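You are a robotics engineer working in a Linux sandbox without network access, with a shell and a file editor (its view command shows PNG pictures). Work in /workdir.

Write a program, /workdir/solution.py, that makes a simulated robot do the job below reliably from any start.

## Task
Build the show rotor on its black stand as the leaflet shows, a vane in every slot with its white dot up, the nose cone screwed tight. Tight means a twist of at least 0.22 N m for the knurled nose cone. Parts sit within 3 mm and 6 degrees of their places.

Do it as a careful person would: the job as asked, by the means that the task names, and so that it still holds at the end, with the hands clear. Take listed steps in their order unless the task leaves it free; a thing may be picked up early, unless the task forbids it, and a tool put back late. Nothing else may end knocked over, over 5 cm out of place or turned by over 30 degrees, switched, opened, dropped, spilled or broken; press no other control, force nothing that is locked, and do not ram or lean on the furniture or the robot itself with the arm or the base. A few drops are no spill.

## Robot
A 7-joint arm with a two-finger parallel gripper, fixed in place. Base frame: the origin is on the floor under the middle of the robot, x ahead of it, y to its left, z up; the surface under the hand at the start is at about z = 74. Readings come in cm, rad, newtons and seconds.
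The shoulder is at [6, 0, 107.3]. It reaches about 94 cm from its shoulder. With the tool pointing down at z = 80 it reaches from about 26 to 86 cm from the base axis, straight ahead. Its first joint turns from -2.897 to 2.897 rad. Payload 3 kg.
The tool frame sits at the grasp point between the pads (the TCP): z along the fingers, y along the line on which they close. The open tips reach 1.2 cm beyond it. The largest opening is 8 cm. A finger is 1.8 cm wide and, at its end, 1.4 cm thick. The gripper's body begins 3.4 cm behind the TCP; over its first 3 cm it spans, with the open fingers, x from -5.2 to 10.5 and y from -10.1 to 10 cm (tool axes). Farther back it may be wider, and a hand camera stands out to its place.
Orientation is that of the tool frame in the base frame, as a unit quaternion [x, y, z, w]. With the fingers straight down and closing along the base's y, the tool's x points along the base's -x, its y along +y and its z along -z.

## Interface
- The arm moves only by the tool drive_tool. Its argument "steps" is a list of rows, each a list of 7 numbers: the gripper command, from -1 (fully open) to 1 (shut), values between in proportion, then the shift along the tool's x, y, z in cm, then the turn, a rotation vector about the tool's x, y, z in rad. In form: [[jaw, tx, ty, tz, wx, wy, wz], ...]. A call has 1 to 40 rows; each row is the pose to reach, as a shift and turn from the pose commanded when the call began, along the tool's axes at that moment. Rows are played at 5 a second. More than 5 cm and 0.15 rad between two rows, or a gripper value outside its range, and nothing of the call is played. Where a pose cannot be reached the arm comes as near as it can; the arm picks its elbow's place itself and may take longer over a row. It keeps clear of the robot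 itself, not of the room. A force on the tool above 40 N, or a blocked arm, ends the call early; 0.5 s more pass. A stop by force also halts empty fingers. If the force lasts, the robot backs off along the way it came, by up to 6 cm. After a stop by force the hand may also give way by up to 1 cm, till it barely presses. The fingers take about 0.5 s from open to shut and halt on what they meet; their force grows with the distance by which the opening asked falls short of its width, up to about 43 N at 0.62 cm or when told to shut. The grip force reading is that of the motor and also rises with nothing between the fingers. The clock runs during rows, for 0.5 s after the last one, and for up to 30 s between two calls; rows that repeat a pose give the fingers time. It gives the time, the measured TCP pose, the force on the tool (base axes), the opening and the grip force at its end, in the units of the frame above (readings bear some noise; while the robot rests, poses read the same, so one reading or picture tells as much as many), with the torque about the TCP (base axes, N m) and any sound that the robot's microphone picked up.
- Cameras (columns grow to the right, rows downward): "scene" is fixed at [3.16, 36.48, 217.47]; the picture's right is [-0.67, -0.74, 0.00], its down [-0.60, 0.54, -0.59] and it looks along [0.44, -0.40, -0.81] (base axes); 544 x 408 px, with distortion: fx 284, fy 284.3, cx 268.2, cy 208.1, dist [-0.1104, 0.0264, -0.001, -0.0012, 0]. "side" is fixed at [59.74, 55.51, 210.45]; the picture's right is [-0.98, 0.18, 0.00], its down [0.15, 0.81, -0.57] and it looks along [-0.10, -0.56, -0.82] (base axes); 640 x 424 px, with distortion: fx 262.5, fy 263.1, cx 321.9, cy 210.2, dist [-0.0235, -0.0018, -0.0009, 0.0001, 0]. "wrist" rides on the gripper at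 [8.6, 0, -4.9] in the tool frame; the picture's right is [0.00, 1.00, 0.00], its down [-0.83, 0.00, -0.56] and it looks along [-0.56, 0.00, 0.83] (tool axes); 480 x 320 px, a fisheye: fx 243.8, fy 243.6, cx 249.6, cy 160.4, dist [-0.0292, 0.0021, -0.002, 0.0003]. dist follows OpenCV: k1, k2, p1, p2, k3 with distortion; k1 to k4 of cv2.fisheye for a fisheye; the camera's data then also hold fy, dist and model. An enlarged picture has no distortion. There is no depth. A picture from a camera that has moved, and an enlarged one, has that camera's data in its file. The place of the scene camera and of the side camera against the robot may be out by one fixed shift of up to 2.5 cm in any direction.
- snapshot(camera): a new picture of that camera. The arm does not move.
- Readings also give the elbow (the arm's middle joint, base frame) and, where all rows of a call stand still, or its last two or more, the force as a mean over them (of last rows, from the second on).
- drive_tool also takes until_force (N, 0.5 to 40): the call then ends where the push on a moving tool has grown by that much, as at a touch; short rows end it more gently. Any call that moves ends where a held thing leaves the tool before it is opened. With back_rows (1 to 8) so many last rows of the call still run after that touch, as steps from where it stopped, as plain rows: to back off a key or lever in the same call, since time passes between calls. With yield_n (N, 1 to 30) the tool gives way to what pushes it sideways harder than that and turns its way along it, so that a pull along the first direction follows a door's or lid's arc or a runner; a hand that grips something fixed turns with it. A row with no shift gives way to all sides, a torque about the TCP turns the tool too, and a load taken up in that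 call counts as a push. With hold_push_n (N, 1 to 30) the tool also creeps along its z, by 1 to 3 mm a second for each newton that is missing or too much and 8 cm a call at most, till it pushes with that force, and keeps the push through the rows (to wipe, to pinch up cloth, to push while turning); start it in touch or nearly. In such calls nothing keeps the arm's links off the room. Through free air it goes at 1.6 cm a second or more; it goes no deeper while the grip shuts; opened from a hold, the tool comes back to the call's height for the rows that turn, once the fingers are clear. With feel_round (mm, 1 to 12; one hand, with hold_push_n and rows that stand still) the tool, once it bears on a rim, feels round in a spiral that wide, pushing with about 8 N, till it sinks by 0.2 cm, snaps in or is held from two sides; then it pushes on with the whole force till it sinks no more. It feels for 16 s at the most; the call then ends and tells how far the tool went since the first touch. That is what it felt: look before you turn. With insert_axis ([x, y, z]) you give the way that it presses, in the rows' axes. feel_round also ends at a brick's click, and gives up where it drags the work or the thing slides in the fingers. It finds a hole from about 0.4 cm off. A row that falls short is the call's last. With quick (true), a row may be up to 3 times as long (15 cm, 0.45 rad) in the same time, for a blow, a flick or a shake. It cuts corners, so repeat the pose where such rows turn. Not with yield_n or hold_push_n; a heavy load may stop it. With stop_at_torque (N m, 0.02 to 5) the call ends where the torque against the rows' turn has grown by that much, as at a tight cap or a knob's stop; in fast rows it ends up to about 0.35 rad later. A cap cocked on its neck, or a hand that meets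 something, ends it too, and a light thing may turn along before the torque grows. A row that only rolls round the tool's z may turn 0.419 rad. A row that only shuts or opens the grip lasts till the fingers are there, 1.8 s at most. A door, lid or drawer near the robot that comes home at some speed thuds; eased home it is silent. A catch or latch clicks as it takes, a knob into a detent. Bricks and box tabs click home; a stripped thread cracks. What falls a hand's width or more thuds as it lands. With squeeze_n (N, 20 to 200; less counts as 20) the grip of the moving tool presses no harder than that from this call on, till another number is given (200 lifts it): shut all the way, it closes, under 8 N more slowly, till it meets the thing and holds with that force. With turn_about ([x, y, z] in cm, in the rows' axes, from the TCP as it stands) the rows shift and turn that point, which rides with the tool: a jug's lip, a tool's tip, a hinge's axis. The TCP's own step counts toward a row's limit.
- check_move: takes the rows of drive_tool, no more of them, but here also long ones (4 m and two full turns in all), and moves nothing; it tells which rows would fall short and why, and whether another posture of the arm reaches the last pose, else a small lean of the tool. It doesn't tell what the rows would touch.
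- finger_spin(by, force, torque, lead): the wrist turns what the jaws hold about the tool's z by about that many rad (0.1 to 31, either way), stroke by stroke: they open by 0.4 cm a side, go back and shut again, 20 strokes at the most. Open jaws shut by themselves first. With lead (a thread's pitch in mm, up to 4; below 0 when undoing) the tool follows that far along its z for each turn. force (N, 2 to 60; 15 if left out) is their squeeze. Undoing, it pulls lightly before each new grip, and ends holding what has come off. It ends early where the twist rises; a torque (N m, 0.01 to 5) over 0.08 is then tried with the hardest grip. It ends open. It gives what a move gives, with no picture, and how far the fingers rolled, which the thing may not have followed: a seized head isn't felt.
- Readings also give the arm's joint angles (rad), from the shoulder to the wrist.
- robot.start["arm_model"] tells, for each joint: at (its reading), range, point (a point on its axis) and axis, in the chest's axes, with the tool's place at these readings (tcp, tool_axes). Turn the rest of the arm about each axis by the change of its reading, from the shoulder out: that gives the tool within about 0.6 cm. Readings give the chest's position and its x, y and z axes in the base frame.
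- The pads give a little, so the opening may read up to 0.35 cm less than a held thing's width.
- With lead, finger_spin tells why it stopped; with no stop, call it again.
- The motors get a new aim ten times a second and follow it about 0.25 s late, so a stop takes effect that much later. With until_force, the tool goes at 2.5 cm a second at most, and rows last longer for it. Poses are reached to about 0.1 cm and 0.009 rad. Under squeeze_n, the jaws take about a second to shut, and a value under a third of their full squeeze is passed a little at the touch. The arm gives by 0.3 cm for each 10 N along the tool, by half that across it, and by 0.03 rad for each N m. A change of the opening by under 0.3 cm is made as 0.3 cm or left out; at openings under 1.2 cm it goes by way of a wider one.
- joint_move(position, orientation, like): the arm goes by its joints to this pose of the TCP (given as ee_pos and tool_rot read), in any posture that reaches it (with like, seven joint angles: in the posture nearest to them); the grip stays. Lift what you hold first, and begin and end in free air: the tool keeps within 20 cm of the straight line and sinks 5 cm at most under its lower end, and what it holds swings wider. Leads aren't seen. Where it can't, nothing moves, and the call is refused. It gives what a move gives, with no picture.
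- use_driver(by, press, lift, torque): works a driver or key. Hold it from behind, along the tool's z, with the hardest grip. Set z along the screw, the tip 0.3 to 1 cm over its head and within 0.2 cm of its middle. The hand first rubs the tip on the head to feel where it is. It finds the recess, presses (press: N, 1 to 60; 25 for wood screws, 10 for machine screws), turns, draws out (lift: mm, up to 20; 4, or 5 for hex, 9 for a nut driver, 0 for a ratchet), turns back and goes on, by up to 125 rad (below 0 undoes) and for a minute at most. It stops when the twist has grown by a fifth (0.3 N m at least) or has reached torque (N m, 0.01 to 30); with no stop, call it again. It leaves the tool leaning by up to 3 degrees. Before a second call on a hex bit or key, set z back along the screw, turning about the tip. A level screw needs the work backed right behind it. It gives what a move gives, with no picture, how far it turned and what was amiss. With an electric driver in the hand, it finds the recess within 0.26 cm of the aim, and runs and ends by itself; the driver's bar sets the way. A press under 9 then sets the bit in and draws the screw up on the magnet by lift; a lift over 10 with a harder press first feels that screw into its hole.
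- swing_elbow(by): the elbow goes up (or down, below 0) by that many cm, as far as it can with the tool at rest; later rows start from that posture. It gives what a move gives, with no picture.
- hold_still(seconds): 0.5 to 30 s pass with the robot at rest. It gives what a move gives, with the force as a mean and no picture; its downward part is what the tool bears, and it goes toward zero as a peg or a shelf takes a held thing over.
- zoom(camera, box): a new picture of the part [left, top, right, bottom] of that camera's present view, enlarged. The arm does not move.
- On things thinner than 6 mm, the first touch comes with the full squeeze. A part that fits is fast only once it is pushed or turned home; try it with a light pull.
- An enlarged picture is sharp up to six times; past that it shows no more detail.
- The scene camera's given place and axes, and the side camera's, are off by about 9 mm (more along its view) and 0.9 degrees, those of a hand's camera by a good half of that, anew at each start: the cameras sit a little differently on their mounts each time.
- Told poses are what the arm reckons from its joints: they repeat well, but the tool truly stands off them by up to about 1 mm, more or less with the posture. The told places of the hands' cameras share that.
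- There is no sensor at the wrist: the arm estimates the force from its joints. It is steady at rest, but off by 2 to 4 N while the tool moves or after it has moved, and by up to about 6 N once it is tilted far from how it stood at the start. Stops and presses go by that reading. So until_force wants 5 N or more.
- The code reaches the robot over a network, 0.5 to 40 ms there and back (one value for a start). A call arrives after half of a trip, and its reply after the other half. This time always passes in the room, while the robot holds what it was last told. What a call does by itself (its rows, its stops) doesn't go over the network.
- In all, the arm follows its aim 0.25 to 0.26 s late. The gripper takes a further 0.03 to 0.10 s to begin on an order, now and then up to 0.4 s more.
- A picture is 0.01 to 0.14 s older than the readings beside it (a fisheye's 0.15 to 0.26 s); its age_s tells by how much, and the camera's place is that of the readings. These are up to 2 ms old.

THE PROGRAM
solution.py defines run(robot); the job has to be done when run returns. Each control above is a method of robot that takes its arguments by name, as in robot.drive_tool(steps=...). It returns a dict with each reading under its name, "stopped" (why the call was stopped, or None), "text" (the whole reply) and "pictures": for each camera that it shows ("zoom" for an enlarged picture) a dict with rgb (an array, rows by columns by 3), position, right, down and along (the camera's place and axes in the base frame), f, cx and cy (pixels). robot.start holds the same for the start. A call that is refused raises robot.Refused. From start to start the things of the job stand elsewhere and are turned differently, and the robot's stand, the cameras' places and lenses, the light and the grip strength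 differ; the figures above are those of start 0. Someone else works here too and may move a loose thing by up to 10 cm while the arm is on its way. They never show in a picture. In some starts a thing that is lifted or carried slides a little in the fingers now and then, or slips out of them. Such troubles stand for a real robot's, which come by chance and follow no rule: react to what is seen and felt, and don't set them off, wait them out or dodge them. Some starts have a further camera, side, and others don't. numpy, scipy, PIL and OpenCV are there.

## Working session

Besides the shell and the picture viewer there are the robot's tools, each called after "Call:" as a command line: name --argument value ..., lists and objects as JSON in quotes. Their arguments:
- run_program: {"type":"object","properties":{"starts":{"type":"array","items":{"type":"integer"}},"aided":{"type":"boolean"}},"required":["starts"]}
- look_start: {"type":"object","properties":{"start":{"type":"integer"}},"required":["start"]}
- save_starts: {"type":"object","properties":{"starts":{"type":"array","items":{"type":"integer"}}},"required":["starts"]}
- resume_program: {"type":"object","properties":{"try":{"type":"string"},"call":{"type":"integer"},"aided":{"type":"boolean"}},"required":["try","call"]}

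Start 0 reads:
t: 0.0
ee_pos: [52.56, -14.28, 107.41]
tool_rot: [-0.001, 1.0, 0.0, 0.0]
force: [0.0, 0.0, 0.0]
torque: [0.0, 0.0, 0.0]
width: 8.01
gripper_force: 0.1
joint angles: [0.232, -0.208, -0.508, 2.265, -0.115, 1.061, -0.209]
elbow: [7.52, -3.8, 139.7]
chest position: [0.01, -0.0, 107.31]
chest axes: [[1.0, 0.0, 0.0], [0.0, 1.0, 0.0], [0.0, 0.0, 1.0]]
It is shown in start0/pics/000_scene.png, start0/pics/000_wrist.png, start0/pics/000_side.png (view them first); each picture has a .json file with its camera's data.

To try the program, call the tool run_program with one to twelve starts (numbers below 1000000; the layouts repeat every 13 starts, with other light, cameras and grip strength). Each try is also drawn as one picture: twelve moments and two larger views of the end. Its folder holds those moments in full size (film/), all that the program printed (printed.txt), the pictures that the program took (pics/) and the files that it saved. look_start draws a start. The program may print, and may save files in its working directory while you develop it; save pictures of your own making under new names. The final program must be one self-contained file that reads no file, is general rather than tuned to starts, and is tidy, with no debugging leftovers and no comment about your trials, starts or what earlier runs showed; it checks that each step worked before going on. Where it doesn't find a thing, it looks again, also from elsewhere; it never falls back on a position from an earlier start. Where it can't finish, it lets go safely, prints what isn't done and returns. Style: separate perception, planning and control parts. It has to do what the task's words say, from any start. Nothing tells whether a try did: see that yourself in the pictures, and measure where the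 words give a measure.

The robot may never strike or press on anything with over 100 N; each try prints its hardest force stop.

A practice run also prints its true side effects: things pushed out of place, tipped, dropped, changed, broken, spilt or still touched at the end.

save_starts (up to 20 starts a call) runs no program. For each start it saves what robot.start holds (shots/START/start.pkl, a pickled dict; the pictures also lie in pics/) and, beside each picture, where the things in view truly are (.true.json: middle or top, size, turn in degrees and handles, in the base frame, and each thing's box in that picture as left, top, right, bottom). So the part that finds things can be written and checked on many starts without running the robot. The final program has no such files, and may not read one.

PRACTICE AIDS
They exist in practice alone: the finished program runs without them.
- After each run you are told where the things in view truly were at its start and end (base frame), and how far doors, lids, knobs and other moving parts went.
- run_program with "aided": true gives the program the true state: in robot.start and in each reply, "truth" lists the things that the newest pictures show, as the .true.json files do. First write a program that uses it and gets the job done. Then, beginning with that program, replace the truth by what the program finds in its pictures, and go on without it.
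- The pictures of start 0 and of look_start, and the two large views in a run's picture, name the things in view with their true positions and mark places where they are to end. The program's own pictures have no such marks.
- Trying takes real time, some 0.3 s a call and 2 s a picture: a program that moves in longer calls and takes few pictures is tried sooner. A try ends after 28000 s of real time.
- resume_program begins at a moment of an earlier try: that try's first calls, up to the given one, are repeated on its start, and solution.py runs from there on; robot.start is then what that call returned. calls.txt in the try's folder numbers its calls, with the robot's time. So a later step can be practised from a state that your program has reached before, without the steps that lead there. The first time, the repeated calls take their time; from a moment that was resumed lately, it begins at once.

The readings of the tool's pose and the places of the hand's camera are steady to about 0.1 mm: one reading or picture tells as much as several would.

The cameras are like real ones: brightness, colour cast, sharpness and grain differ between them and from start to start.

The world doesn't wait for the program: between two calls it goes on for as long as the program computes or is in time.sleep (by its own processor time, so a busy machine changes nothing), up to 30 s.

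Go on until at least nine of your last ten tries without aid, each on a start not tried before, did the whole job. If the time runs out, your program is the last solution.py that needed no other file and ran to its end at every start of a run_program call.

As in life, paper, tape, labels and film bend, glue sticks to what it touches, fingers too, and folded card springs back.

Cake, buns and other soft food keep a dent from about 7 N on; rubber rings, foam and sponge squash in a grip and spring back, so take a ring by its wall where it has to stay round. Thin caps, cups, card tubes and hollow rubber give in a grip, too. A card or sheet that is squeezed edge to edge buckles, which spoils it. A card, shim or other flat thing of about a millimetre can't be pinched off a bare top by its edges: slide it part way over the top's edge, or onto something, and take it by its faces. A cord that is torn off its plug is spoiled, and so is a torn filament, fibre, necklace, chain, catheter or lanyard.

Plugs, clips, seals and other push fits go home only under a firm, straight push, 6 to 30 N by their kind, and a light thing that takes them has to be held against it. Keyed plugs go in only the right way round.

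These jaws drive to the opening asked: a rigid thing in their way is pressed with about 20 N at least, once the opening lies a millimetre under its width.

```bash
cd /workdir; ls -laR . | head -50; for f in start0/pics/*.json; do echo $f; cat $f; echo; done; nproc; free -g; python3 --version; python3 -c "import cv2, numpy, scipy; print(cv2.__version__, numpy.__version__, scipy.__version__)"
```

```text
.:
total 16
drwxr-xr-x  4 agent agent 4096 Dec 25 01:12 .
drwxr-xr-x 22 root  root  4096 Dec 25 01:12 ..
drwxr-xr-x  2 agent agent 4096 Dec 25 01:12 pics
drwxr-xr-x  3 agent agent 4096 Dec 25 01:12 start0

./pics:
total 8
drwxr-xr-x 2 agent agent 4096 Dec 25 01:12 .
drwxr-xr-x 4 agent agent 4096 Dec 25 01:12 ..

./start0:
total 12
drwxr-xr-x 3 agent agent 4096 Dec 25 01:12 .
drwxr-xr-x 4 agent agent 4096 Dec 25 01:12 ..
drwxr-xr-x 2 agent agent 4096 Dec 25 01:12 pics

./start0/pics:
total 1016
drwxr-xr-x 2 agent agent   4096 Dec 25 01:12 .
drwxr-xr-x 3 agent agent   4096 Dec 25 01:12 ..
-rw-r--r-- 1 agent agent    274 Jan  1  1970 000_scene.json
-rw-r--r-- 1 agent agent 342036 Jan  1  1970 000_scene.png
-rw-r--r-- 1 agent agent    274 Jan  1  1970 000_side.json
-rw-r--r-- 1 agent agent 446919 Jan  1  1970 000_side.png
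-rw-r--r-- 1 agent agent    268 Jan  1  1970 000_wrist.json
-rw-r--r-- 1 agent agent 224680 Jan  1  1970 000_wrist.png
start0/pics/000_scene.json
{"position": [3.16, 36.48, 217.47], "right": [-0.6735, -0.7392, 0.0], "down": [-0.5964, 0.5434, -0.5907], "along": [0.4367, -0.3978, -0.8069], "f": 284.0, "cx": 268.2, "cy": 208.1, "fy": 284.3, "dist": [-0.1104, 0.0264, -0.001, -0.0012, 0], "model": "radial", "age_s": 0.09}
start0/pics/000_side.json
{"position": [59.74, 55.51, 210.45], "right": [-0.9841, 0.1777, 0.0], "down": [0.1462, 0.8092, -0.5691], "along": [-0.1011, -0.56, -0.8223], "f": 262.5, "cx": 321.9, "cy": 210.2, "fy": 263.1, "dist": [-0.0235, -0.0018, -0.0009, 0.0001, 0], "model": "radial", "age_s": 0.104}
start0/pics/000_wrist.json
{"position": [43.88, -14.25, 112.28], "right": [-0.0016, 1.0, -0.0], "down": [0.8267, 0.0013, 0.5627], "along": [0.5627, 0.0008, -0.8267], "f": 243.8, "cx": 249.6, "cy": 160.4, "fy": 243.6, "dist": [-0.0292, 0.0021, -0.002, 0.0003], "model": "fisheye", "age_s": 0.174}
2
               total        used        free      shared  buff/cache   available
Mem:               3           0           3           0           0           3
Swap:              0           0           0
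Python 3.13.15
4.12.0 2.3.5 1.16.1
```

View /workdir/start0/pics/000_scene.png

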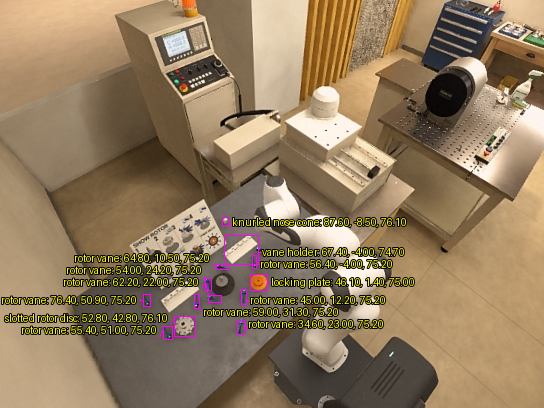

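View /workdir/start0/pics/000_wrist.png

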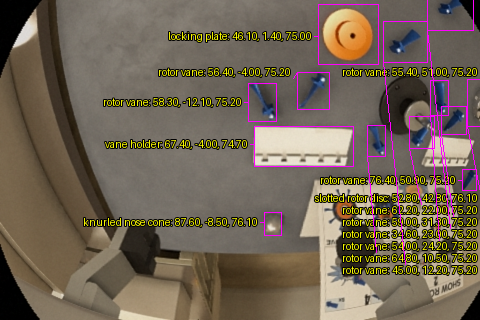

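View /workdir/start0/pics/000_side.png

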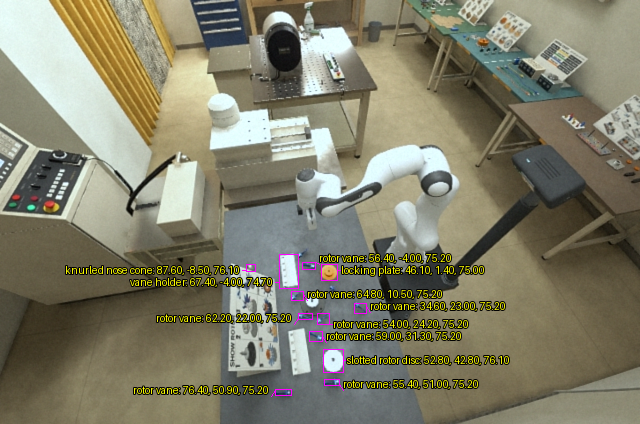

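Call:
save_starts --starts '[0,1,2,3,4,5,6,7,8,9,10,11,12]'

```text
shots/0: start.pkl, pics/000_scene.true.json, pics/000_wrist.true.json, pics/000_side.true.json
shots/1: start.pkl, pics/000_scene.true.json, pics/000_wrist.true.json, pics/000_side.true.json
shots/2: start.pkl, pics/000_scene.true.json, pics/000_wrist.true.json, pics/000_side.true.json
shots/3: start.pkl, pics/000_scene.true.json, pics/000_wrist.true.json, pics/000_side.true.json
shots/4: start.pkl, pics/000_scene.true.json, pics/000_wrist.true.json, pics/000_side.true.json
shots/5: start.pkl, pics/000_scene.true.json, pics/000_wrist.true.json, pics/000_side.true.json
shots/6: start.pkl, pics/000_scene.true.json, pics/000_wrist.true.json, pics/000_side.true.json
shots/7: start.pkl, pics/000_scene.true.json, pics/000_wrist.true.json, pics/000_side.true.json
shots/8: start.pkl, pics/000_scene.true.json, pics/000_wrist.true.json, pics/000_side.true.json
shots/9: start.pkl, pics/000_scene.true.json, pics/000_wrist.true.json, pics/000_side.true.json
shots/10: start.pkl, pics/000_scene.true.json, pics/000_wrist.true.json, pics/000_side.true.json
shots/11: start.pkl, pics/000_scene.true.json, pics/000_wrist.true.json, pics/000_side.true.json
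shots/12: start.pkl, pics/000_scene.true.json, pics/000_wrist.true.json, pics/000_side.true.json
```

```bash
cd /workdir; ls -R shots/0 shots/1; cat shots/0/pics/000_scene.true.json; echo; python3 -c "
import pickle
s=pickle.load(open('shots/0/start.pkl','rb'))
for k,v in s.items():
    if k=='pictures':
        for c,p in v.items():
            print(c,{kk:(vv.shape if kk=='rgb' else vv) for kk,vv in p.items()})
    else: print(k,':',v)
"
```

```text
shots/0:
pics
start.pkl

shots/0/pics:
000_scene.json
000_scene.png
000_scene.true.json
000_side.json
000_side.png
000_side.true.json
000_wrist.json
000_wrist.png
000_wrist.true.json

shots/1:
pics
start.pkl

shots/1/pics:
000_scene.json
000_scene.png
000_scene.true.json
000_side.json
000_side.png
000_side.true.json
000_wrist.json
000_wrist.png
000_wrist.true.json
{"time_s": 0.0, "things": [{"name": "slotted rotor disc", "centre": [52.8, 42.8, 76.1], "size": [8.9, 8.9, 4.3], "yaw": 79.0, "tilt": 0, "foot_top_z": [74.0, 78.3], "box": [174, 316, 195, 336]}, {"name": "locking plate", "centre": [46.1, 1.4, 75.0], "size": [8.6, 8.6, 2.1], "yaw": 176.0, "tilt": 0, "foot_top_z": [74.0, 76.1], "box": [250, 274, 267, 290]}, {"name": "rotor vane", "centre": [55.4, 51.0, 75.2], "size": [6.4, 2.0, 2.4], "yaw": -1.0, "tilt": 1, "foot_top_z": [73.9, 76.4], "box": [163, 326, 172, 339]}, {"name": "rotor vane", "centre": [76.4, 50.9, 75.2], "size": [6.4, 2.0, 2.4], "yaw": -6.0, "tilt": 1, "foot_top_z": [73.9, 76.4], "box": [143, 294, 150, 306]}, {"name": "rotor vane", "centre": [62.2, 22.0, 75.2], "size": [6.4, 2.0, 2.4], "yaw": 161.0, "tilt": 1, "foot_top_z": [73.9, 76.4], "box": [205, 278, 211, 290]}, {"name": "rotor vane", "centre": [59.0, 31.3, 75.2], "size": [6.4, 2.0, 2.4], "yaw": -36.0, "tilt": 1, "foot_top_z": [73.9, 76.4], "box":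 [194, 294, 199, 308]}, {"name": "rotor vane", "centre": [34.6, 23.0, 75.2], "size": [6.4, 2.0, 2.4], "yaw": 130.0, "tilt": 1, "foot_top_z": [73.9, 76.4], "box": [237, 320, 244, 334]}, {"name": "rotor vane", "centre": [54.0, 24.2, 75.2], "size": [6.4, 2.0, 2.4], "yaw": -154.0, "tilt": 1, "foot_top_z": [73.9, 76.4], "box": [208, 295, 221, 302]}, {"name": "rotor vane", "centre": [64.8, 10.5, 75.2], "size": [6.4, 2.0, 2.4], "yaw": -146.0, "tilt": 1, "foot_top_z": [73.9, 76.4], "box": [216, 264, 228, 269]}, {"name": "rotor vane", "centre": [58.3, -12.1, 75.2], "size": [6.4, 2.0, 2.4], "yaw": -147.0, "tilt": 1, "foot_top_z": [73.9, 76.4]}, {"name": "rotor vane", "centre": [56.4, -4.0, 75.2], "size": [6.4, 2.0, 2.4], "yaw": -26.0, "tilt": 1, "foot_top_z": [73.9, 76.4], "box": [252, 255, 256, 268]}, {"name": "rotor vane", "centre": [45.0, 12.2, 75.2], "size": [6.4, 2.0, 2.4], "yaw": 133.0, "tilt": 1, "foot_top_z": [73.9, 76.4], "box": [241, 289, 246, 304]}, {"name": "knurled nose cone", "centre": [87.6, -8.5, 76.1], "size": [4.0, 4.0, 4.2], "yaw": 46.0, "tilt": 0, "foot_top_z": [74.0, 78.2], "box": [222, 217, 228, 225]}, {"name": "vane holder", "centre": [67.4, -4.0, 74.7], "size": [18.4, 7.8, 1.4], "yaw": -90.0, "tilt": 0, "foot_top_z": [74.0, 75.4], "box": [224, 235, 258, 264]}]}
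stopped : None
text : t: 0.0
ee_pos: [52.56, -14.28, 107.41]
tool_rot: [-0.001, 1.0, 0.0, 0.0]
force: [0.0, 0.0, 0.0]
torque: [0.0, 0.0, 0.0]
width: 8.01
gripper_force: 0.1
joint angles: [0.232, -0.208, -0.508, 2.265, -0.115, 1.061, -0.209]
elbow: [7.52, -3.8, 139.7]
chest position: [0.01, -0.0, 107.31]
chest axes: [[1.0, 0.0, 0.0], [0.0, 1.0, 0.0], [0.0, 0.0, 1.0]]
t : 0.0
ee_pos : [52.56, -14.28, 107.41]
tool_rot : [-0.001, 1.0, 0.0, 0.0]
force : [0.0, 0.0, 0.0]
torque : [0.0, 0.0, 0.0]
width : 8.01
gripper_force : 0.1
joint angles : [0.232, -0.208, -0.508, 2.265, -0.115, 1.061, -0.209]
elbow : [7.52, -3.8, 139.7]
chest position : [0.01, -0.0, 107.31]
chest axes : [[1.0, 0.0, 0.0], [0.0, 1.0, 0.0], [0.0, 0.0, 1.0]]
scene {'position': array([  3.16,  36.48, 217.47]), 'right': array([-0.6735, -0.7392,  0.    ]), 'down': array([-0.5964,  0.5434, -0.5907]), 'along': array([ 0.4367, -0.3978, -0.8069]), 'f': 284.0, 'cx': 268.2, 'cy': 208.1, 'fy': 284.3, 'dist': array([-0.1104,  0.0264, -0.001 , -0.0012,  0.    ]), 'model': 'radial', 'age_s': 0.09, 'rgb': (408, 544, 3)}
wrist {'position': array([ 43.88, -14.25, 112.28]), 'right': array([-0.0016,  1.    , -0.    ]), 'down': array([0.8267, 0.0013, 0.5627]), 'along': array([ 5.627e-01,  8.000e-04, -8.267e-01]), 'f': 243.8, 'cx': 249.6, 'cy': 160.4, 'fy': 243.6, 'dist': array([-0.0292,  0.0021, -0.002 ,  0.0003]), 'model': 'fisheye', 'age_s': 0.174, 'rgb': (320, 480, 3)}
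side {'position': array([ 59.74,  55.51, 210.45]), 'right': array([-0.9841,  0.1777,  0.    ]), 'down': array([ 0.1462,  0.8092, -0.5691]), 'along': array([-0.1011, -0.56  , -0.8223]), 'f': 262.5, 'cx': 321.9, 'cy': 210.2, 'fy': 263.1, 'dist': array([-0.0235, -0.0018, -0.0009,  0.0001,  0.    ]), 'model': 'radial', 'age_s': 0.104, 'rgb': (424, 640, 3)}
arm_model : {'at': [0.23283, -0.20735, -0.50719, 2.26526, -0.11467, 1.06099, -0.21014], 'range': [[-2.86234, 2.86234], [-1.72788, 1.72788], [-2.86234, 2.86234], [0.10472, 3.03687], [-2.86234, 2.86234], [-0.57596, 3.12414], [-3.64774, 2.07694]], 'point': [[6.0, 0.0, 0.0], [6.0, 0.0, 0.0], [-0.33, -1.5, 30.92], [7.46, -3.77, 32.41], [43.97, -12.48, 20.82], [43.97, -12.48, 20.82], [52.57, -14.3, 10.12]], 'axis': [[0.0, 0.0, 1.0], [-0.2308, 0.973, 0.0], [-0.2002, -0.0475, 0.9786], [0.2608, 0.9602, 0.1], [0.8538, -0.1811, -0.4881], [0.2075, 0.9782, 0.0001], [-0.0001, 0.0001, -1.0]], 'slides': [False, False, False, False, False, False, False], 'tcp': [52.57, -14.3, 0.12], 'tool_axes': [[-1.0, -0.0012, 0.0001], [-0.0012, 1.0, 0.0001], [-0.0001, 0.0001, -1.0]]}
```

```bash
cd /workdir; python3 -c "
import json,pickle
for s in range(13):
    st=pickle.load(open(f'shots/{s}/start.pkl','rb'))
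    print('== start',s,st['ee_pos'],st['tool_rot'],list(st['pictures']), st['chest position'])
    seen={}
    for c in ['scene','wrist','side']:
        try: d=json.load(open(f'shots/{s}/pics/000_{c}.true.json'))
        except: continue
        for t in d['things']:
            seen[(t['name'],tuple(t['centre']))]=t
    for k,t in sorted(seen.items()):
        print('  ',t['name'],t['centre'],t['size'],t['yaw'],t['tilt'],t['foot_top_z'],[x for x in t if x not in('name','centre','size','yaw','tilt','foot_top_z','box')])
"
python3 -c "
from PIL import Image
im=Image.open('/workdir/shots/0/pics/000_wrist.png'); im.resize((1440,960),Image.LANCZOS).save('/workdir/v.png')"
```

```text
== start 0 [52.56, -14.28, 107.41] [-0.001, 1.0, 0.0, 0.0] ['scene', 'wrist', 'side'] [0.01, -0.0, 107.31]
   knurled nose cone [87.6, -8.5, 76.1] [4.0, 4.0, 4.2] 46.0 0 [74.0, 78.2] []
   locking plate [46.1, 1.4, 75.0] [8.6, 8.6, 2.1] 176.0 0 [74.0, 76.1] []
   rotor vane [34.6, 23.0, 75.2] [6.4, 2.0, 2.4] 130.0 1 [73.9, 76.4] []
   rotor vane [45.0, 12.2, 75.2] [6.4, 2.0, 2.4] 133.0 1 [73.9, 76.4] []
   rotor vane [54.0, 24.2, 75.2] [6.4, 2.0, 2.4] -154.0 1 [73.9, 76.4] []
   rotor vane [55.4, 51.0, 75.2] [6.4, 2.0, 2.4] -1.0 1 [73.9, 76.4] []
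   rotor vane [56.4, -4.0, 75.2] [6.4, 2.0, 2.4] -26.0 1 [73.9, 76.4] []
   rotor vane [58.3, -12.1, 75.2] [6.4, 2.0, 2.4] -147.0 1 [73.9, 76.4] []
   rotor vane [59.0, 31.3, 75.2] [6.4, 2.0, 2.4] -36.0 1 [73.9, 76.4] []
   rotor vane [62.2, 22.0, 75.2] [6.4, 2.0, 2.4] 161.0 1 [73.9, 76.4] []
   rotor vane [64.8, 10.5, 75.2] [6.4, 2.0, 2.4] -146.0 1 [73.9, 76.4] []
   rotor vane [76.4, 50.9, 75.2] [6.4, 2.0, 2.4] -6.0 1 [73.9, 76.4] []
   slotted rotor disc [52.8, 42.8, 76.1] [8.9, 8.9, 4.3] 79.0 0 [74.0, 78.3] []
   vane holder [67.4, -4.0, 74.7] [18.4, 7.8, 1.4] -90.0 0 [74.0, 75.4] []
== start 1 [44.31, 22.79, 105.61] [0.0, 1.0, 0.0, 0.0] ['scene', 'wrist', 'side'] [0.0, 0.0, 107.29]
   knurled nose cone [52.1, 19.5, 76.1] [4.0, 4.0, 4.2] -31.0 0 [74.0, 78.2] []
   locking plate [45.9, 32.2, 75.0] [8.6, 8.6, 2.1] -12.0 0 [74.0, 76.1] []
   rotor vane [27.4, 62.9, 75.2] [6.4, 2.0, 2.4] -124.0 1 [73.9, 76.4] []
   rotor vane [31.0, 79.1, 75.2] [6.4, 2.0, 2.4] -60.0 1 [73.9, 76.4] []
   rotor vane [38.9, 41.5, 75.2] [6.4, 2.0, 2.4] 67.0 1 [73.9, 76.4] []
   rotor vane [39.2, 55.2, 75.2] [6.4, 2.0, 2.4] 27.0 1 [73.9, 76.4] []
   rotor vane [53.1, 54.7, 75.2] [6.4, 2.0, 2.4] 99.0 1 [73.9, 76.4] []
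   rotor vane [56.7, 62.1, 75.2] [6.4, 2.0, 2.4] 50.0 1 [73.9, 76.4] []
   rotor vane [56.9, 26.5, 75.2] [6.4, 2.0, 2.4] 48.0 1 [73.9, 76.4] []
   rotor vane [63.3, 15.1, 75.2] [6.4, 2.0, 2.4] 166.0 1 [73.9, 76.4] []
   rotor vane [66.3, 43.9, 75.4] [6.4, 2.0, 2.4] -47.0 4 [74.0, 76.9] []
   rotor vane [84.0, 21.8, 75.2] [6.4, 2.0, 2.4] -105.0 1 [73.9, 76.4] []
   slotted rotor disc [24.7, 50.1, 76.1] [8.9, 8.9, 4.3] -26.0 0 [74.0, 78.3] []
   vane holder [69.3, 33.9, 74.7] [18.4, 7.8, 1.4] -76.0 0 [74.0, 75.4] []
== start 2 [40.6, -2.2, 110.28] [0.0, 1.0, 0.001, 0.001] ['scene', 'wrist', 'side'] [-0.01, 0.0, 107.31]
   knurled nose cone [46.7, -14.8, 76.1] [4.0, 4.0, 4.2] -124.0 0 [74.0, 78.2] []
   locking plate [43.3, 10.9, 75.0] [8.6, 8.6, 2.1] -177.0 0 [74.0, 76.1] []
   rotor vane [54.3, -3.7, 75.2] [6.4, 2.0, 2.4] 94.0 1 [73.9, 76.4] []
   rotor vane [54.4, 6.7, 75.2] [6.4, 2.0, 2.4] -33.0 1 [73.9, 76.4] []
   rotor vane [56.6, 26.2, 75.2] [6.4, 2.0, 2.4] -5.0 1 [73.9, 76.4] []
   rotor vane [63.3, -3.6, 75.5] [6.4, 2.0, 2.4] 135.0 2 [74.2, 76.9] []
   rotor vane [63.6, -23.8, 75.2] [6.4, 2.0, 2.4] 83.0 1 [73.9, 76.4] []
   rotor vane [64.8, 51.4, 74.9] [6.4, 2.0, 2.4] 143.0 90 [73.8, 76.1] []
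   rotor vane [67.0, 18.6, 75.2] [6.4, 2.0, 2.4] 147.0 1 [73.9, 76.4] []
   rotor vane [67.7, -12.5, 75.5] [6.4, 2.0, 2.4] 64.0 21 [74.0, 77.1] []
   rotor vane [71.0, 10.0, 75.2] [6.4, 2.0, 2.4] -90.0 1 [73.9, 76.4] []
   rotor vane [75.3, 47.5, 75.2] [6.4, 2.0, 2.4] -109.0 1 [73.9, 76.4] []
   slotted rotor disc [49.9, 44.6, 76.1] [8.9, 8.9, 4.3] 106.0 0 [74.0, 78.3] []
== start 3 [19.69, 38.8, 110.66] [0.0, 1.0, 0.0, 0.0] ['scene', 'wrist', 'side'] [0.0, -0.01, 107.31]
   knurled nose cone [69.5, -22.5, 76.1] [4.0, 4.0, 4.2] 17.0 0 [74.0, 78.2] []
   locking plate [48.0, -3.4, 75.0] [8.6, 8.6, 2.1] 35.0 0 [74.0, 76.1] []
   rotor vane [49.2, -15.1, 75.2] [6.4, 2.0, 2.4] -1.0 1 [73.9, 76.4] []
   rotor vane [57.6, 27.4, 75.2] [6.4, 2.0, 2.4] 155.0 1 [73.9, 76.4] []
   rotor vane [57.9, 44.5, 75.2] [6.4, 2.0, 2.4] -52.0 1 [73.9, 76.4] []
   rotor vane [58.1, -10.8, 75.2] [6.4, 2.0, 2.4] 87.0 1 [73.9, 76.4] []
   rotor vane [66.5, 30.6, 75.6] [6.4, 2.0, 2.4] 132.0 1 [74.3, 76.8] []
   rotor vane [66.9, 36.0, 75.6] [6.4, 2.0, 2.4] 180.0 1 [74.3, 76.8] []
   rotor vane [67.7, 5.1, 75.2] [6.4, 2.0, 2.4] 157.0 12 [73.5, 76.9] []
   rotor vane [68.1, 16.9, 75.2] [6.4, 2.0, 2.4] -55.0 1 [73.9, 76.4] []
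   rotor vane [78.4, 49.5, 75.2] [6.4, 2.0, 2.4] -74.0 1 [73.9, 76.4] []
   rotor vane [81.0, -10.3, 75.2] [6.4, 2.0, 2.4] -9.0 1 [73.9, 76.4] []
   slotted rotor disc [41.6, 30.1, 76.1] [8.9, 8.9, 4.3] 66.0 0 [74.0, 78.3] []
== start 4 [53.4, -3.04, 106.53] [0.001, 1.0, -0.001, -0.002] ['scene', 'wrist', 'side'] [0.0, 0.0, 107.31]
   knurled nose cone [47.5, 22.1, 76.1] [4.0, 4.0, 4.2] -129.0 0 [74.0, 78.2] []
   locking plate [55.8, 35.1, 75.0] [8.6, 8.6, 2.1] -88.0 0 [74.0, 76.1] []
   rotor vane [55.2, 0.7, 75.2] [6.4, 2.0, 2.4] -57.0 1 [73.9, 76.4] []
   rotor vane [60.9, -4.9, 75.4] [6.4, 2.0, 2.4] 100.0 24 [73.6, 77.1] []
   rotor vane [63.4, 24.6, 75.2] [6.4, 2.0, 2.4] 129.0 1 [73.9, 76.4] []
   rotor vane [65.2, 36.8, 75.6] [6.4, 2.0, 2.4] -52.0 1 [74.3, 76.8] []
   rotor vane [66.5, -15.4, 75.2] [6.4, 2.0, 2.4] -101.0 1 [73.9, 76.4] []
   rotor vane [73.6, 1.4, 75.2] [6.4, 2.0, 2.4] -137.0 1 [73.9, 76.4] []
   rotor vane [74.4, 39.2, 75.2] [6.4, 2.0, 2.4] 80.0 1 [73.9, 76.4] []
   rotor vane [74.7, 25.6, 75.2] [6.4, 2.0, 2.4] -112.0 1 [73.9, 76.4] []
   rotor vane [75.1, 10.9, 75.2] [6.4, 2.0, 2.4] -87.0 1 [73.9, 76.4] []
   rotor vane [75.5, 55.9, 75.2] [6.4, 2.0, 2.4] 66.0 1 [73.9, 76.4] []
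   slotted rotor disc [49.8, 55.3, 76.1] [8.9, 8.9, 4.3] 172.0 0 [74.0, 78.3] []
   vane holder [65.9, 2.4, 74.7] [18.4, 7.8, 1.4] -92.0 0 [74.0, 75.4] []
== start 5 [42.92, -0.46, 102.98] [-0.001, 1.0, 0.0, 0.0] ['scene', 'wrist', 'side'] [0.01, 0.02, 107.31]
   knurled nose cone [46.1, -11.6, 76.1] [4.0, 4.0, 4.2] -172.0 0 [74.0, 78.2] []
   locking plate [48.1, -1.0, 75.0] [8.6, 8.6, 2.1] 118.0 0 [74.0, 76.1] []
   rotor vane [44.9, 11.4, 75.2] [6.4, 2.0, 2.4] -180.0 1 [73.9, 76.4] []
   rotor vane [57.6, -12.4, 75.2] [6.4, 2.0, 2.4] 0.0 1 [73.9, 76.4] []
   rotor vane [58.1, 50.4, 75.2] [6.4, 2.0, 2.4] 0.0 1 [73.9, 76.4] []
   rotor vane [59.1, 60.8, 75.2] [6.4, 2.0, 2.4] 35.0 1 [73.9, 76.4] []
   rotor vane [63.3, -20.8, 75.2] [6.4, 2.0, 2.4] -166.0 1 [73.9, 76.4] []
   rotor vane [66.2, 13.7, 75.2] [6.4, 2.0, 2.4] -124.0 1 [73.9, 76.4] []
   rotor vane [72.0, -19.6, 75.2] [6.4, 2.0, 2.4] -34.0 1 [73.9, 76.4] []
   rotor vane [72.1, 24.9, 75.2] [6.4, 2.0, 2.4] 12.0 1 [73.9, 76.4] []
   rotor vane [73.8, 10.7, 75.2] [6.4, 2.0, 2.4] 99.0 1 [73.9, 76.4] []
   rotor vane [74.7, -2.6, 75.2] [6.4, 2.0, 2.4] -100.0 1 [73.9, 76.4] []
   slotted rotor disc [35.7, 22.9, 76.1] [8.9, 8.9, 4.3] -97.0 0 [74.0, 78.3] []
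   vane holder [67.4, -4.0, 74.7] [18.4, 7.8, 1.4] -90.0 0 [74.0, 75.4] []
== start 6 [44.35, -11.33, 105.77] [0.0, 1.0, 0.0, 0.0] ['scene', 'wrist', 'side'] [-0.01, 0.01, 107.31]
   knurled nose cone [41.8, -13.0, 76.1] [4.0, 4.0, 4.2] -11.0 0 [74.0, 78.2] []
   locking plate [46.6, 7.5, 75.0] [8.6, 8.6, 2.1] -115.0 0 [74.0, 76.1] []
   rotor vane [33.1, 7.8, 75.2] [6.4, 2.0, 2.4] -179.0 1 [73.9, 76.4] []
   rotor vane [44.2, -22.9, 75.2] [6.4, 2.0, 2.4] -53.0 1 [73.9, 76.4] []
   rotor vane [46.2, 23.2, 75.2] [6.4, 2.0, 2.4] 51.0 1 [73.9, 76.4] []
   rotor vane [53.8, 29.8, 75.2] [6.4, 2.0, 2.4] -171.0 1 [73.9, 76.4] []
   rotor vane [55.4, -13.4, 75.2] [6.4, 2.0, 2.4] -42.0 1 [73.9, 76.4] []
   rotor vane [66.0, 27.7, 75.6] [6.4, 2.0, 2.4] 179.0 1 [74.3, 76.8] []
   rotor vane [67.5, 48.8, 75.2] [6.4, 2.0, 2.4] -125.0 1 [73.9, 76.4] []
   rotor vane [67.9, 18.3, 75.2] [6.4, 2.0, 2.4] 16.0 1 [73.9, 76.4] []
   rotor vane [68.8, 10.4, 75.2] [6.4, 2.0, 2.4] -52.0 1 [73.9, 76.4] []
   rotor vane [81.7, 43.1, 75.2] [6.4, 2.0, 2.4] 65.0 1 [73.9, 76.4] []
   slotted rotor disc [53.2, 42.8, 76.1] [8.9, 8.9, 4.3] -134.0 0 [74.0, 78.3] []
   vane holder [67.4, -4.0, 74.7] [18.4, 7.8, 1.4] -90.0 0 [74.0, 75.4] []
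== start 7 [32.47, -36.06, 109.12] [0.001, 1.0, 0.0, 0.0] ['scene', 'wrist', 'side'] [0.02, 0.01, 107.31]
   knurled nose cone [48.4, -52.3, 76.1] [4.0, 4.0, 4.2] 145.0 0 [74.0, 78.2] []
   locking plate [63.6, -59.1, 75.0] [8.6, 8.6, 2.1] 3.0 0 [74.0, 76.1] []
   rotor vane [48.4, -38.3, 75.2] [6.4, 2.0, 2.4] 134.0 1 [73.9, 76.4] []
   rotor vane [53.2, -17.2, 75.2] [6.4, 2.0, 2.4] -57.0 1 [73.9, 76.4] []
   rotor vane [55.1, -29.2, 75.2] [6.4, 2.0, 2.4] 15.0 1 [73.9, 76.4] []
   rotor vane [57.3, -36.4, 75.2] [6.4, 2.0, 2.4] 71.0 1 [73.9, 76.4] []
   rotor vane [65.8, -35.2, 75.2] [6.4, 2.0, 2.4] -85.0 1 [73.9, 76.4] []
   rotor vane [71.9, -6.2, 75.6] [6.4, 2.0, 2.4] 180.0 1 [74.3, 76.8] []
   rotor vane [73.4, -21.5, 75.2] [6.4, 2.0, 2.4] -33.0 1 [73.9, 76.4] []
   rotor vane [78.3, 16.4, 75.2] [6.4, 2.0, 2.4] -161.0 1 [73.9, 76.4] []
   rotor vane [79.1, -34.5, 75.2] [6.4, 2.0, 2.4] -81.0 1 [73.9, 76.4] []
   rotor vane [84.5, 8.8, 75.2] [6.4, 2.0, 2.4] 93.0 1 [73.9, 76.4] []
   slotted rotor disc [55.6, -6.3, 76.1] [8.9, 8.9, 4.3] -94.0 0 [74.0, 78.3] []
== start 8 [40.12, -27.31, 104.88] [0.001, 1.0, 0.0, 0.0] ['scene', 'wrist', 'side'] [-0.01, -0.0, 107.31]
   knurled nose cone [70.3, -16.1, 76.1] [4.0, 4.0, 4.2] -143.0 0 [74.0, 78.2] []
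   locking plate [50.5, -7.0, 75.0] [8.6, 8.6, 2.1] 100.0 0 [74.0, 76.1] []
   rotor vane [52.4, 22.7, 75.2] [6.4, 2.0, 2.4] 11.0 1 [73.9, 76.4] []
   rotor vane [56.5, 12.6, 75.2] [6.4, 2.0, 2.4] -18.0 1 [73.9, 76.4] []
   rotor vane [58.0, -30.4, 75.2] [6.4, 2.0, 2.4] 41.0 1 [73.9, 76.4] []
   rotor vane [62.2, -7.9, 75.2] [6.4, 2.0, 2.4] 98.0 1 [73.9, 76.4] []
   rotor vane [66.3, 16.6, 75.2] [6.4, 2.0, 2.4] -60.0 1 [73.9, 76.4] []
   rotor vane [70.6, -0.7, 75.2] [6.4, 2.0, 2.4] 45.0 1 [73.9, 76.4] []
   rotor vane [75.5, 39.5, 75.6] [6.4, 2.0, 2.4] 84.0 1 [74.3, 76.8] []
   rotor vane [76.5, -16.7, 75.6] [6.4, 2.0, 2.4] 92.0 1 [74.3, 76.8] []
   rotor vane [81.6, -30.4, 75.2] [6.4, 2.0, 2.4] 1.0 1 [73.9, 76.4] []
   rotor vane [82.1, 17.6, 75.2] [6.4, 2.0, 2.4] -135.0 1 [73.9, 76.4] []
   slotted rotor disc [79.8, 7.5, 76.1] [8.9, 8.9, 4.3] 90.0 0 [74.0, 78.3] []
== start 9 [39.54, 28.12, 104.9] [0.0, 1.0, 0.0, 0.0] ['scene', 'wrist', 'side'] [-0.01, -0.01, 107.29]
   knurled nose cone [71.4, -1.6, 76.1] [4.0, 4.0, 4.2] -68.0 0 [74.0, 78.2] []
   locking plate [62.3, -40.2, 75.0] [8.6, 8.6, 2.1] 69.0 0 [74.0, 76.1] []
   rotor vane [44.2, -26.0, 75.2] [6.4, 2.0, 2.4] -107.0 1 [73.9, 76.4] []
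   rotor vane [57.6, 7.2, 75.2] [6.4, 2.0, 2.4] 42.0 1 [73.9, 76.4] []
   rotor vane [57.7, -26.4, 75.2] [6.4, 2.0, 2.4] 72.0 1 [73.9, 76.4] []
   rotor vane [60.9, -15.2, 75.2] [6.4, 2.0, 2.4] -135.0 1 [73.9, 76.4] []
   rotor vane [61.6, 21.8, 75.2] [6.4, 2.0, 2.4] -112.0 1 [73.9, 76.4] []
   rotor vane [63.3, 30.2, 75.2] [6.4, 2.0, 2.4] -32.0 1 [73.9, 76.4] []
   rotor vane [68.7, 7.4, 75.2] [6.4, 2.0, 2.4] -11.0 1 [73.9, 76.4] []
   rotor vane [69.2, -13.9, 75.4] [6.4, 2.0, 2.4] 135.0 8 [73.7, 77.0] []
   rotor vane [73.0, -34.5, 75.2] [6.4, 2.0, 2.4] -166.0 1 [73.9, 76.4] []
   rotor vane [82.7, 21.5, 75.2] [6.4, 2.0, 2.4] -77.0 1 [73.9, 76.4] []
   slotted rotor disc [52.0, 22.0, 76.1] [8.9, 8.9, 4.3] 12.0 0 [74.0, 78.3] []
== start 10 [2.12, 41.39, 106.57] [0.0, 1.0, 0.001, -0.001] ['scene', 'wrist', 'side'] [-0.02, -0.01, 107.3]
   knurled nose cone [66.7, 29.4, 76.1] [4.0, 4.0, 4.2] -99.0 0 [74.0, 78.2] []
   locking plate [49.5, 28.7, 75.0] [8.6, 8.6, 2.1] -25.0 0 [74.0, 76.1] []
   rotor vane [24.0, 50.1, 75.2] [6.4, 2.0, 2.4] -113.0 1 [73.9, 76.4] []
   rotor vane [35.1, 81.7, 75.2] [6.4, 2.0, 2.4] 112.0 1 [73.9, 76.4] []
   rotor vane [44.7, 52.2, 75.2] [6.4, 2.0, 2.4] -36.0 1 [73.9, 76.4] []
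   rotor vane [46.8, 72.0, 74.9] [6.4, 2.0, 2.4] 124.0 90 [73.8, 76.1] []
   rotor vane [58.9, 57.7, 75.2] [6.4, 2.0, 2.4] 161.0 1 [73.9, 76.4] []
   rotor vane [60.6, 19.5, 75.2] [6.4, 2.0, 2.4] -145.0 1 [73.9, 76.4] []
   rotor vane [63.2, 49.9, 75.3] [6.4, 2.0, 2.4] 58.0 12 [73.7, 76.9] []
   rotor vane [73.6, 25.7, 75.2] [6.4, 2.0, 2.4] -149.0 1 [73.9, 76.4] []
   rotor vane [82.8, 27.5, 75.2] [6.4, 2.0, 2.4] -74.0 1 [73.9, 76.4] []
   rotor vane [84.7, 41.3, 75.2] [6.4, 2.0, 2.4] 75.0 1 [73.9, 76.4] []
   slotted rotor disc [35.3, 48.1, 76.1] [8.9, 8.9, 4.3] 148.0 0 [74.0, 78.3] []
== start 11 [41.46, 16.87, 111.86] [0.0, 1.0, -0.002, 0.0] ['scene', 'wrist', 'side'] [0.02, 0.0, 107.31]
   knurled nose cone [46.4, -9.6, 76.1] [4.0, 4.0, 4.2] -166.0 0 [74.0, 78.2] []
   locking plate [43.3, 8.3, 75.0] [8.6, 8.6, 2.1] 13.0 0 [74.0, 76.1] []
   rotor vane [44.7, -2.0, 75.2] [6.4, 2.0, 2.4] 8.0 1 [73.9, 76.4] []
   rotor vane [49.8, -19.6, 75.2] [6.4, 2.0, 2.4] -112.0 1 [73.9, 76.4] []
   rotor vane [50.9, 30.2, 75.2] [6.4, 2.0, 2.4] 138.0 1 [73.9, 76.4] []
   rotor vane [51.9, 23.3, 75.2] [6.4, 2.0, 2.4] -19.0 1 [73.9, 76.4] []
   rotor vane [57.5, -6.8, 75.2] [6.4, 2.0, 2.4] 4.0 1 [73.9, 76.4] []
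   rotor vane [65.0, 50.1, 75.2] [6.4, 2.0, 2.4] 33.0 1 [73.9, 76.4] []
   rotor vane [69.7, 21.3, 75.2] [6.4, 2.0, 2.4] 108.0 1 [73.9, 76.4] []
   rotor vane [70.7, -21.3, 75.2] [6.4, 2.0, 2.4] 161.0 1 [73.9, 76.4] []
   rotor vane [76.8, 50.5, 75.2] [6.4, 2.0, 2.4] 63.0 1 [73.9, 76.4] []
   rotor vane [79.3, -5.8, 75.2] [6.4, 2.0, 2.4] 63.0 1 [73.9, 76.4] []
   slotted rotor disc [52.7, 44.3, 76.1] [8.9, 8.9, 4.3] 176.0 0 [74.0, 78.3] []
== start 12 [44.78, -5.55, 110.32] [0.0, 1.0, 0.0, 0.0] ['scene', 'wrist', 'side'] [-0.03, -0.02, 107.29]
   knurled nose cone [80.9, -1.8, 76.1] [4.0, 4.0, 4.2] 86.0 0 [74.0, 78.2] []
   locking plate [45.4, 0.6, 75.0] [8.6, 8.6, 2.1] 23.0 0 [74.0, 76.1] []
   rotor vane [47.5, 35.5, 75.2] [6.4, 2.0, 2.4] 117.0 1 [73.9, 76.4] []
   rotor vane [48.1, 19.0, 75.2] [6.4, 2.0, 2.4] -121.0 1 [73.9, 76.4] []
   rotor vane [58.1, 17.5, 75.2] [6.4, 2.0, 2.4] -35.0 1 [73.9, 76.4] []
   rotor vane [60.7, 36.9, 75.2] [6.4, 2.0, 2.4] -132.0 1 [73.9, 76.4] []
   rotor vane [67.0, 0.9, 75.3] [6.4, 2.0, 2.4] 104.0 12 [73.7, 76.9] []
   rotor vane [70.0, 28.7, 75.2] [6.4, 2.0, 2.4] -106.0 1 [73.9, 76.4] []
   rotor vane [70.8, 21.7, 75.2] [6.4, 2.0, 2.4] -3.0 1 [73.9, 76.4] []
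   rotor vane [71.0, -11.9, 75.2] [6.4, 2.0, 2.4] 131.0 1 [73.9, 76.4] []
   rotor vane [78.2, 28.8, 75.2] [6.4, 2.0, 2.4] -36.0 1 [73.9, 76.4] []
   rotor vane [80.2, 15.3, 75.2] [6.4, 2.0, 2.4] -86.0 1 [73.9, 76.4] []
   slotted rotor disc [55.2, 54.1, 76.1] [8.9, 8.9, 4.3] 148.0 0 [74.0, 78.3] []
```

View /workdir/v.png

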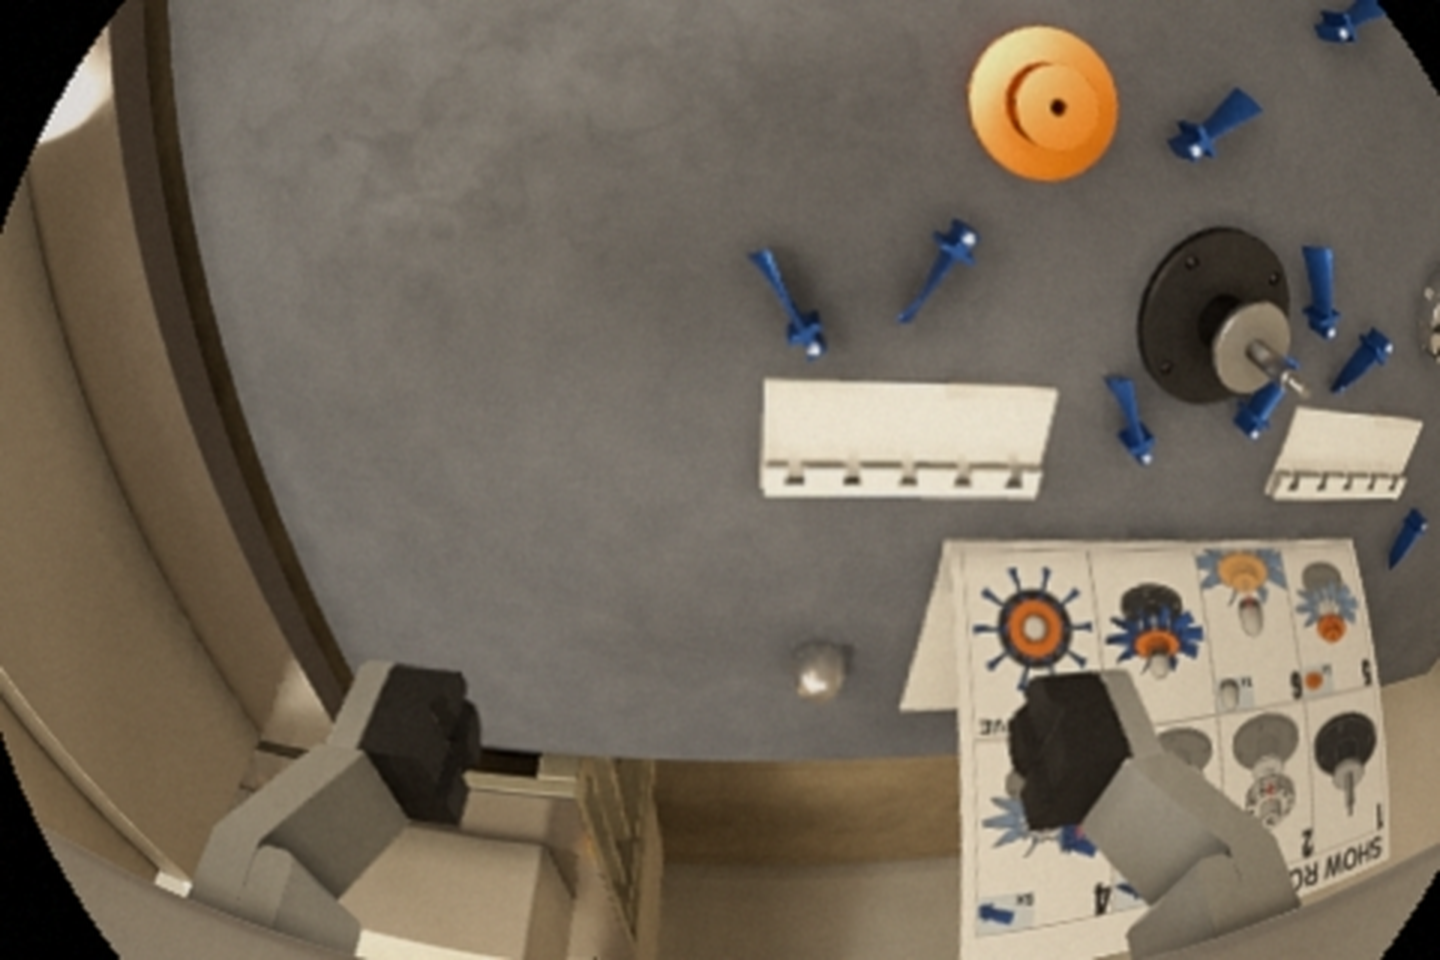

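```bash
cd /workdir; mkdir -p dev; cat > dev/base.py <<'EOF'
import numpy as np, cv2, pickle
from scipy.spatial.transform import Rotation as Rot

def down(yaw, tilt=0.0):
    """tool frame, fingers down; yaw 0 -> tool x along base -x"""
    R0 = np.array([[-1,0,0],[0,1,0],[0,0,-1.0]])
    return Rot.from_euler('z', yaw).as_matrix() @ R0 @ Rot.from_euler('y', tilt).as_matrix()

class Arm:
    def __init__(s, robot):
        s.r = robot; s.last = robot.start
        s.p = np.array(robot.start['ee_pos'], float)
        s.R = Rot.from_quat(robot.start['tool_rot']).as_matrix()
        s.jaw = -1.0
    def rows(s, p, R, jaw, step=4.5, astep=0.14):
        d = s.R.T @ (np.array(p, float) - s.p)
        w = Rot.from_matrix(s.R.T @ R).as_rotvec()
        n = max(1, int(np.ceil(max(np.linalg.norm(d)/step, np.linalg.norm(w)/astep))))
        return [[jaw, *(d*k/n), *(w*k/n)] for k in range(1, n+1)]
    def go(s, p, R=None, jaw=None, step=4.5, **kw):
        R = s.R if R is None else R
        jaw = s.jaw if jaw is None else jaw
        rows = s.rows(p, R, jaw, step)
        rows = [[float(x) for x in r] for r in rows]
        o = s.r.drive_tool(steps=rows, **kw)
        s.last = o; s.jaw = jaw
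        if o['stopped']:
            print('STOP', o['stopped'])
            s.p = np.array(o['ee_pos'], float); s.R = Rot.from_quat(o['tool_rot']).as_matrix()
        else:
            s.p = np.array(p, float); s.R = R
        return o
EOF
cat dev/base.py > solution.py; cat >> solution.py <<'EOF'

def run(robot):
    a = Arm(robot)
    o = robot.zoom(camera='scene', box=[120,190,230,272]); print(o['text']); print({k:(v if k!='rgb' else v.shape) for k,v in o['pictures']['zoom'].items()})
    o = robot.zoom(camera='scene', box=[130,210,300,350])
    o = robot.zoom(camera='side', box=[215,240,385,400])
    # leaflet seen by the wrist camera
    o = a.go([66,18,112], down(0, 0.0)); print(o['text']); print(o['pictures'].keys())
    o = a.go([70,20,108], down(0, 0.3)); print(o['text'])
    o = robot.snapshot(camera='wrist')
    o = robot.zoom(camera='wrist', box=[60,20,420,260]); print(o['text']); print({k:(v if k!='rgb' else v.shape) for k,v in o['pictures']['zoom'].items()})
    o = robot.zoom(camera='wrist', box=[100,20,250,120])
    o = robot.zoom(camera='wrist', box=[250,20,400,120])
    o = robot.zoom(camera='wrist', box=[100,120,250,220])
    o = robot.zoom(camera='wrist', box=[250,120,400,220])
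EOF
```

```text
(no output)
```

Call:
run_program --starts '[0]' --aided true

```text
start 0: the program ran to its end; ended at 4 s after 11 calls; force stops 0; side effects: none; picture: runs/002_start0/film.png
truly, at the start (base frame, cm): slotted rotor disc middle [52.8, 42.8, 76.1], turned 79.0 degrees; locking plate middle [46.1, 1.4, 75.0], turned 176.0 degrees; rotor vane middle [55.4, 51.0, 75.2], turned -1.0 degrees; rotor vane middle [76.4, 50.9, 75.2], turned -6.0 degrees; rotor vane middle [62.2, 22.0, 75.2], turned 161.0 degrees; rotor vane middle [59.0, 31.3, 75.2], turned -36.0 degrees; rotor vane middle [34.6, 23.0, 75.2], turned 130.0 degrees; rotor vane middle [54.0, 24.2, 75.2], turned -154.0 degrees; rotor vane middle [64.8, 10.5, 75.2], turned -146.0 degrees; rotor vane middle [58.3, -12.1, 75.2], turned -147.0 degrees; rotor vane middle [56.4, -4.0, 75.2], turned -26.0 degrees; rotor vane middle [45.0, 12.2, 75.2], turned 133.0 degrees; knurled nose cone middle [87.6, -8.5, 76.1], turned 46.0 degrees; vane holder middle [67.4, -4.0, 74.7], turned -90.0 degrees
truly, at the end (base frame, cm): slotted rotor disc middle [52.8, 42.8, 76.1], turned 79.0 degrees; locking plate middle [46.1, 1.4, 75.0], turned 176.0 degrees; rotor vane middle [55.4, 51.0, 75.2], turned -1.0 degrees; rotor vane middle [76.4, 50.9, 75.2], turned -6.0 degrees; rotor vane middle [62.2, 22.0, 75.2], turned 161.0 degrees; rotor vane middle [59.0, 31.3, 75.2], turned -36.0 degrees; rotor vane middle [34.6, 23.0, 75.2], turned 130.0 degrees; rotor vane middle [54.0, 24.2, 75.2], turned -154.0 degrees; rotor vane middle [64.8, 10.5, 75.2], turned -146.0 degrees; rotor vane middle [58.3, -12.1, 75.2], turned -147.0 degrees; rotor vane middle [56.4, -4.0, 75.2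], turned -26.0 degrees; rotor vane middle [45.0, 12.2, 75.2], turned 133.0 degrees; knurled nose cone middle [87.6, -8.5, 76.1], turned 46.0 degrees; show rotor leaflet middle [85.5, 20.6, 87.3], turned -91.0 degrees; vane holder middle [67.4, 36.0, 74.7], turned -90.0 degrees; vane holder middle [67.4, -4.0, 74.7], turned -90.0 degrees
4.73 times; it has an f, cx and cy of its own
{'position': array([  3.16,  36.48, 217.47]), 'right': array([-0.6735, -0.7392,  0.    ]), 'down': array([-0.5964,  0.5434, -0.5907]), 'along': array([ 0.4367, -0.3978, -0.8069]), 'f': 1342.7, 'cx': 724.6, 'cy': 91.9, 'age_s': 0.103, 'rgb': (410, 544, 3)}
t: 2.3
ee_pos: [66.05, 17.99, 112.04]
tool_rot: [0.0, 1.0, -0.001, -0.001]
force: [-0.7, 1.7, -0.3]
torque: [-0.21, 0.07, -0.05]
width: 8.01
gripper_force: 0.1
joint angles: [0.464, 0.22, -0.192, 1.66, 0.042, 1.269, 0.264]
elbow: [19.9, 5.22, 136.39]
joints allow a turn about the tool's z of: [1.745, -3.84]
chest position: [0.01, -0.0, 107.31]
chest axes: [[1.0, 0.0001, 0.0], [-0.0001, 1.0, 0.0], [0.0, 0.0, 1.0]]
dict_keys([])
t: 3.5
ee_pos: [70.11, 19.99, 108.01]
tool_rot: [-0.001, 0.989, -0.002, -0.15]
force: [0.3, 1.9, 0.4]
torque: [-0.33, 0.16, 0.14]
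width: 8.01
gripper_force: 0.0
joint angles: [0.379, 0.639, -0.162, 1.086, 0.162, 1.717, 0.232]
elbow: [30.1, 8.2, 127.8]
joints allow a turn about the tool's z of: [1.92, -4.014]
chest position: [0.05, 0.01, 107.31]
chest axes: [[1.0, 0.0, -0.0004], [0.0, 1.0, -0.0001], [0.0004, 0.0001, 1.0]]
0.87 times; it has an f, cx and cy of its own
{'position': array([ 63.22,  20.05, 115.18]), 'right': array([-0.003 ,  1.    , -0.0041]), 'down': array([0.9564, 0.004 , 0.2921]), 'along': array([ 0.2921, -0.0031, -0.9564]), 'f': 211.0, 'cx': 261.9, 'cy': 275.1, 'age_s': 0.188, 'rgb': (480, 480, 3)}
```

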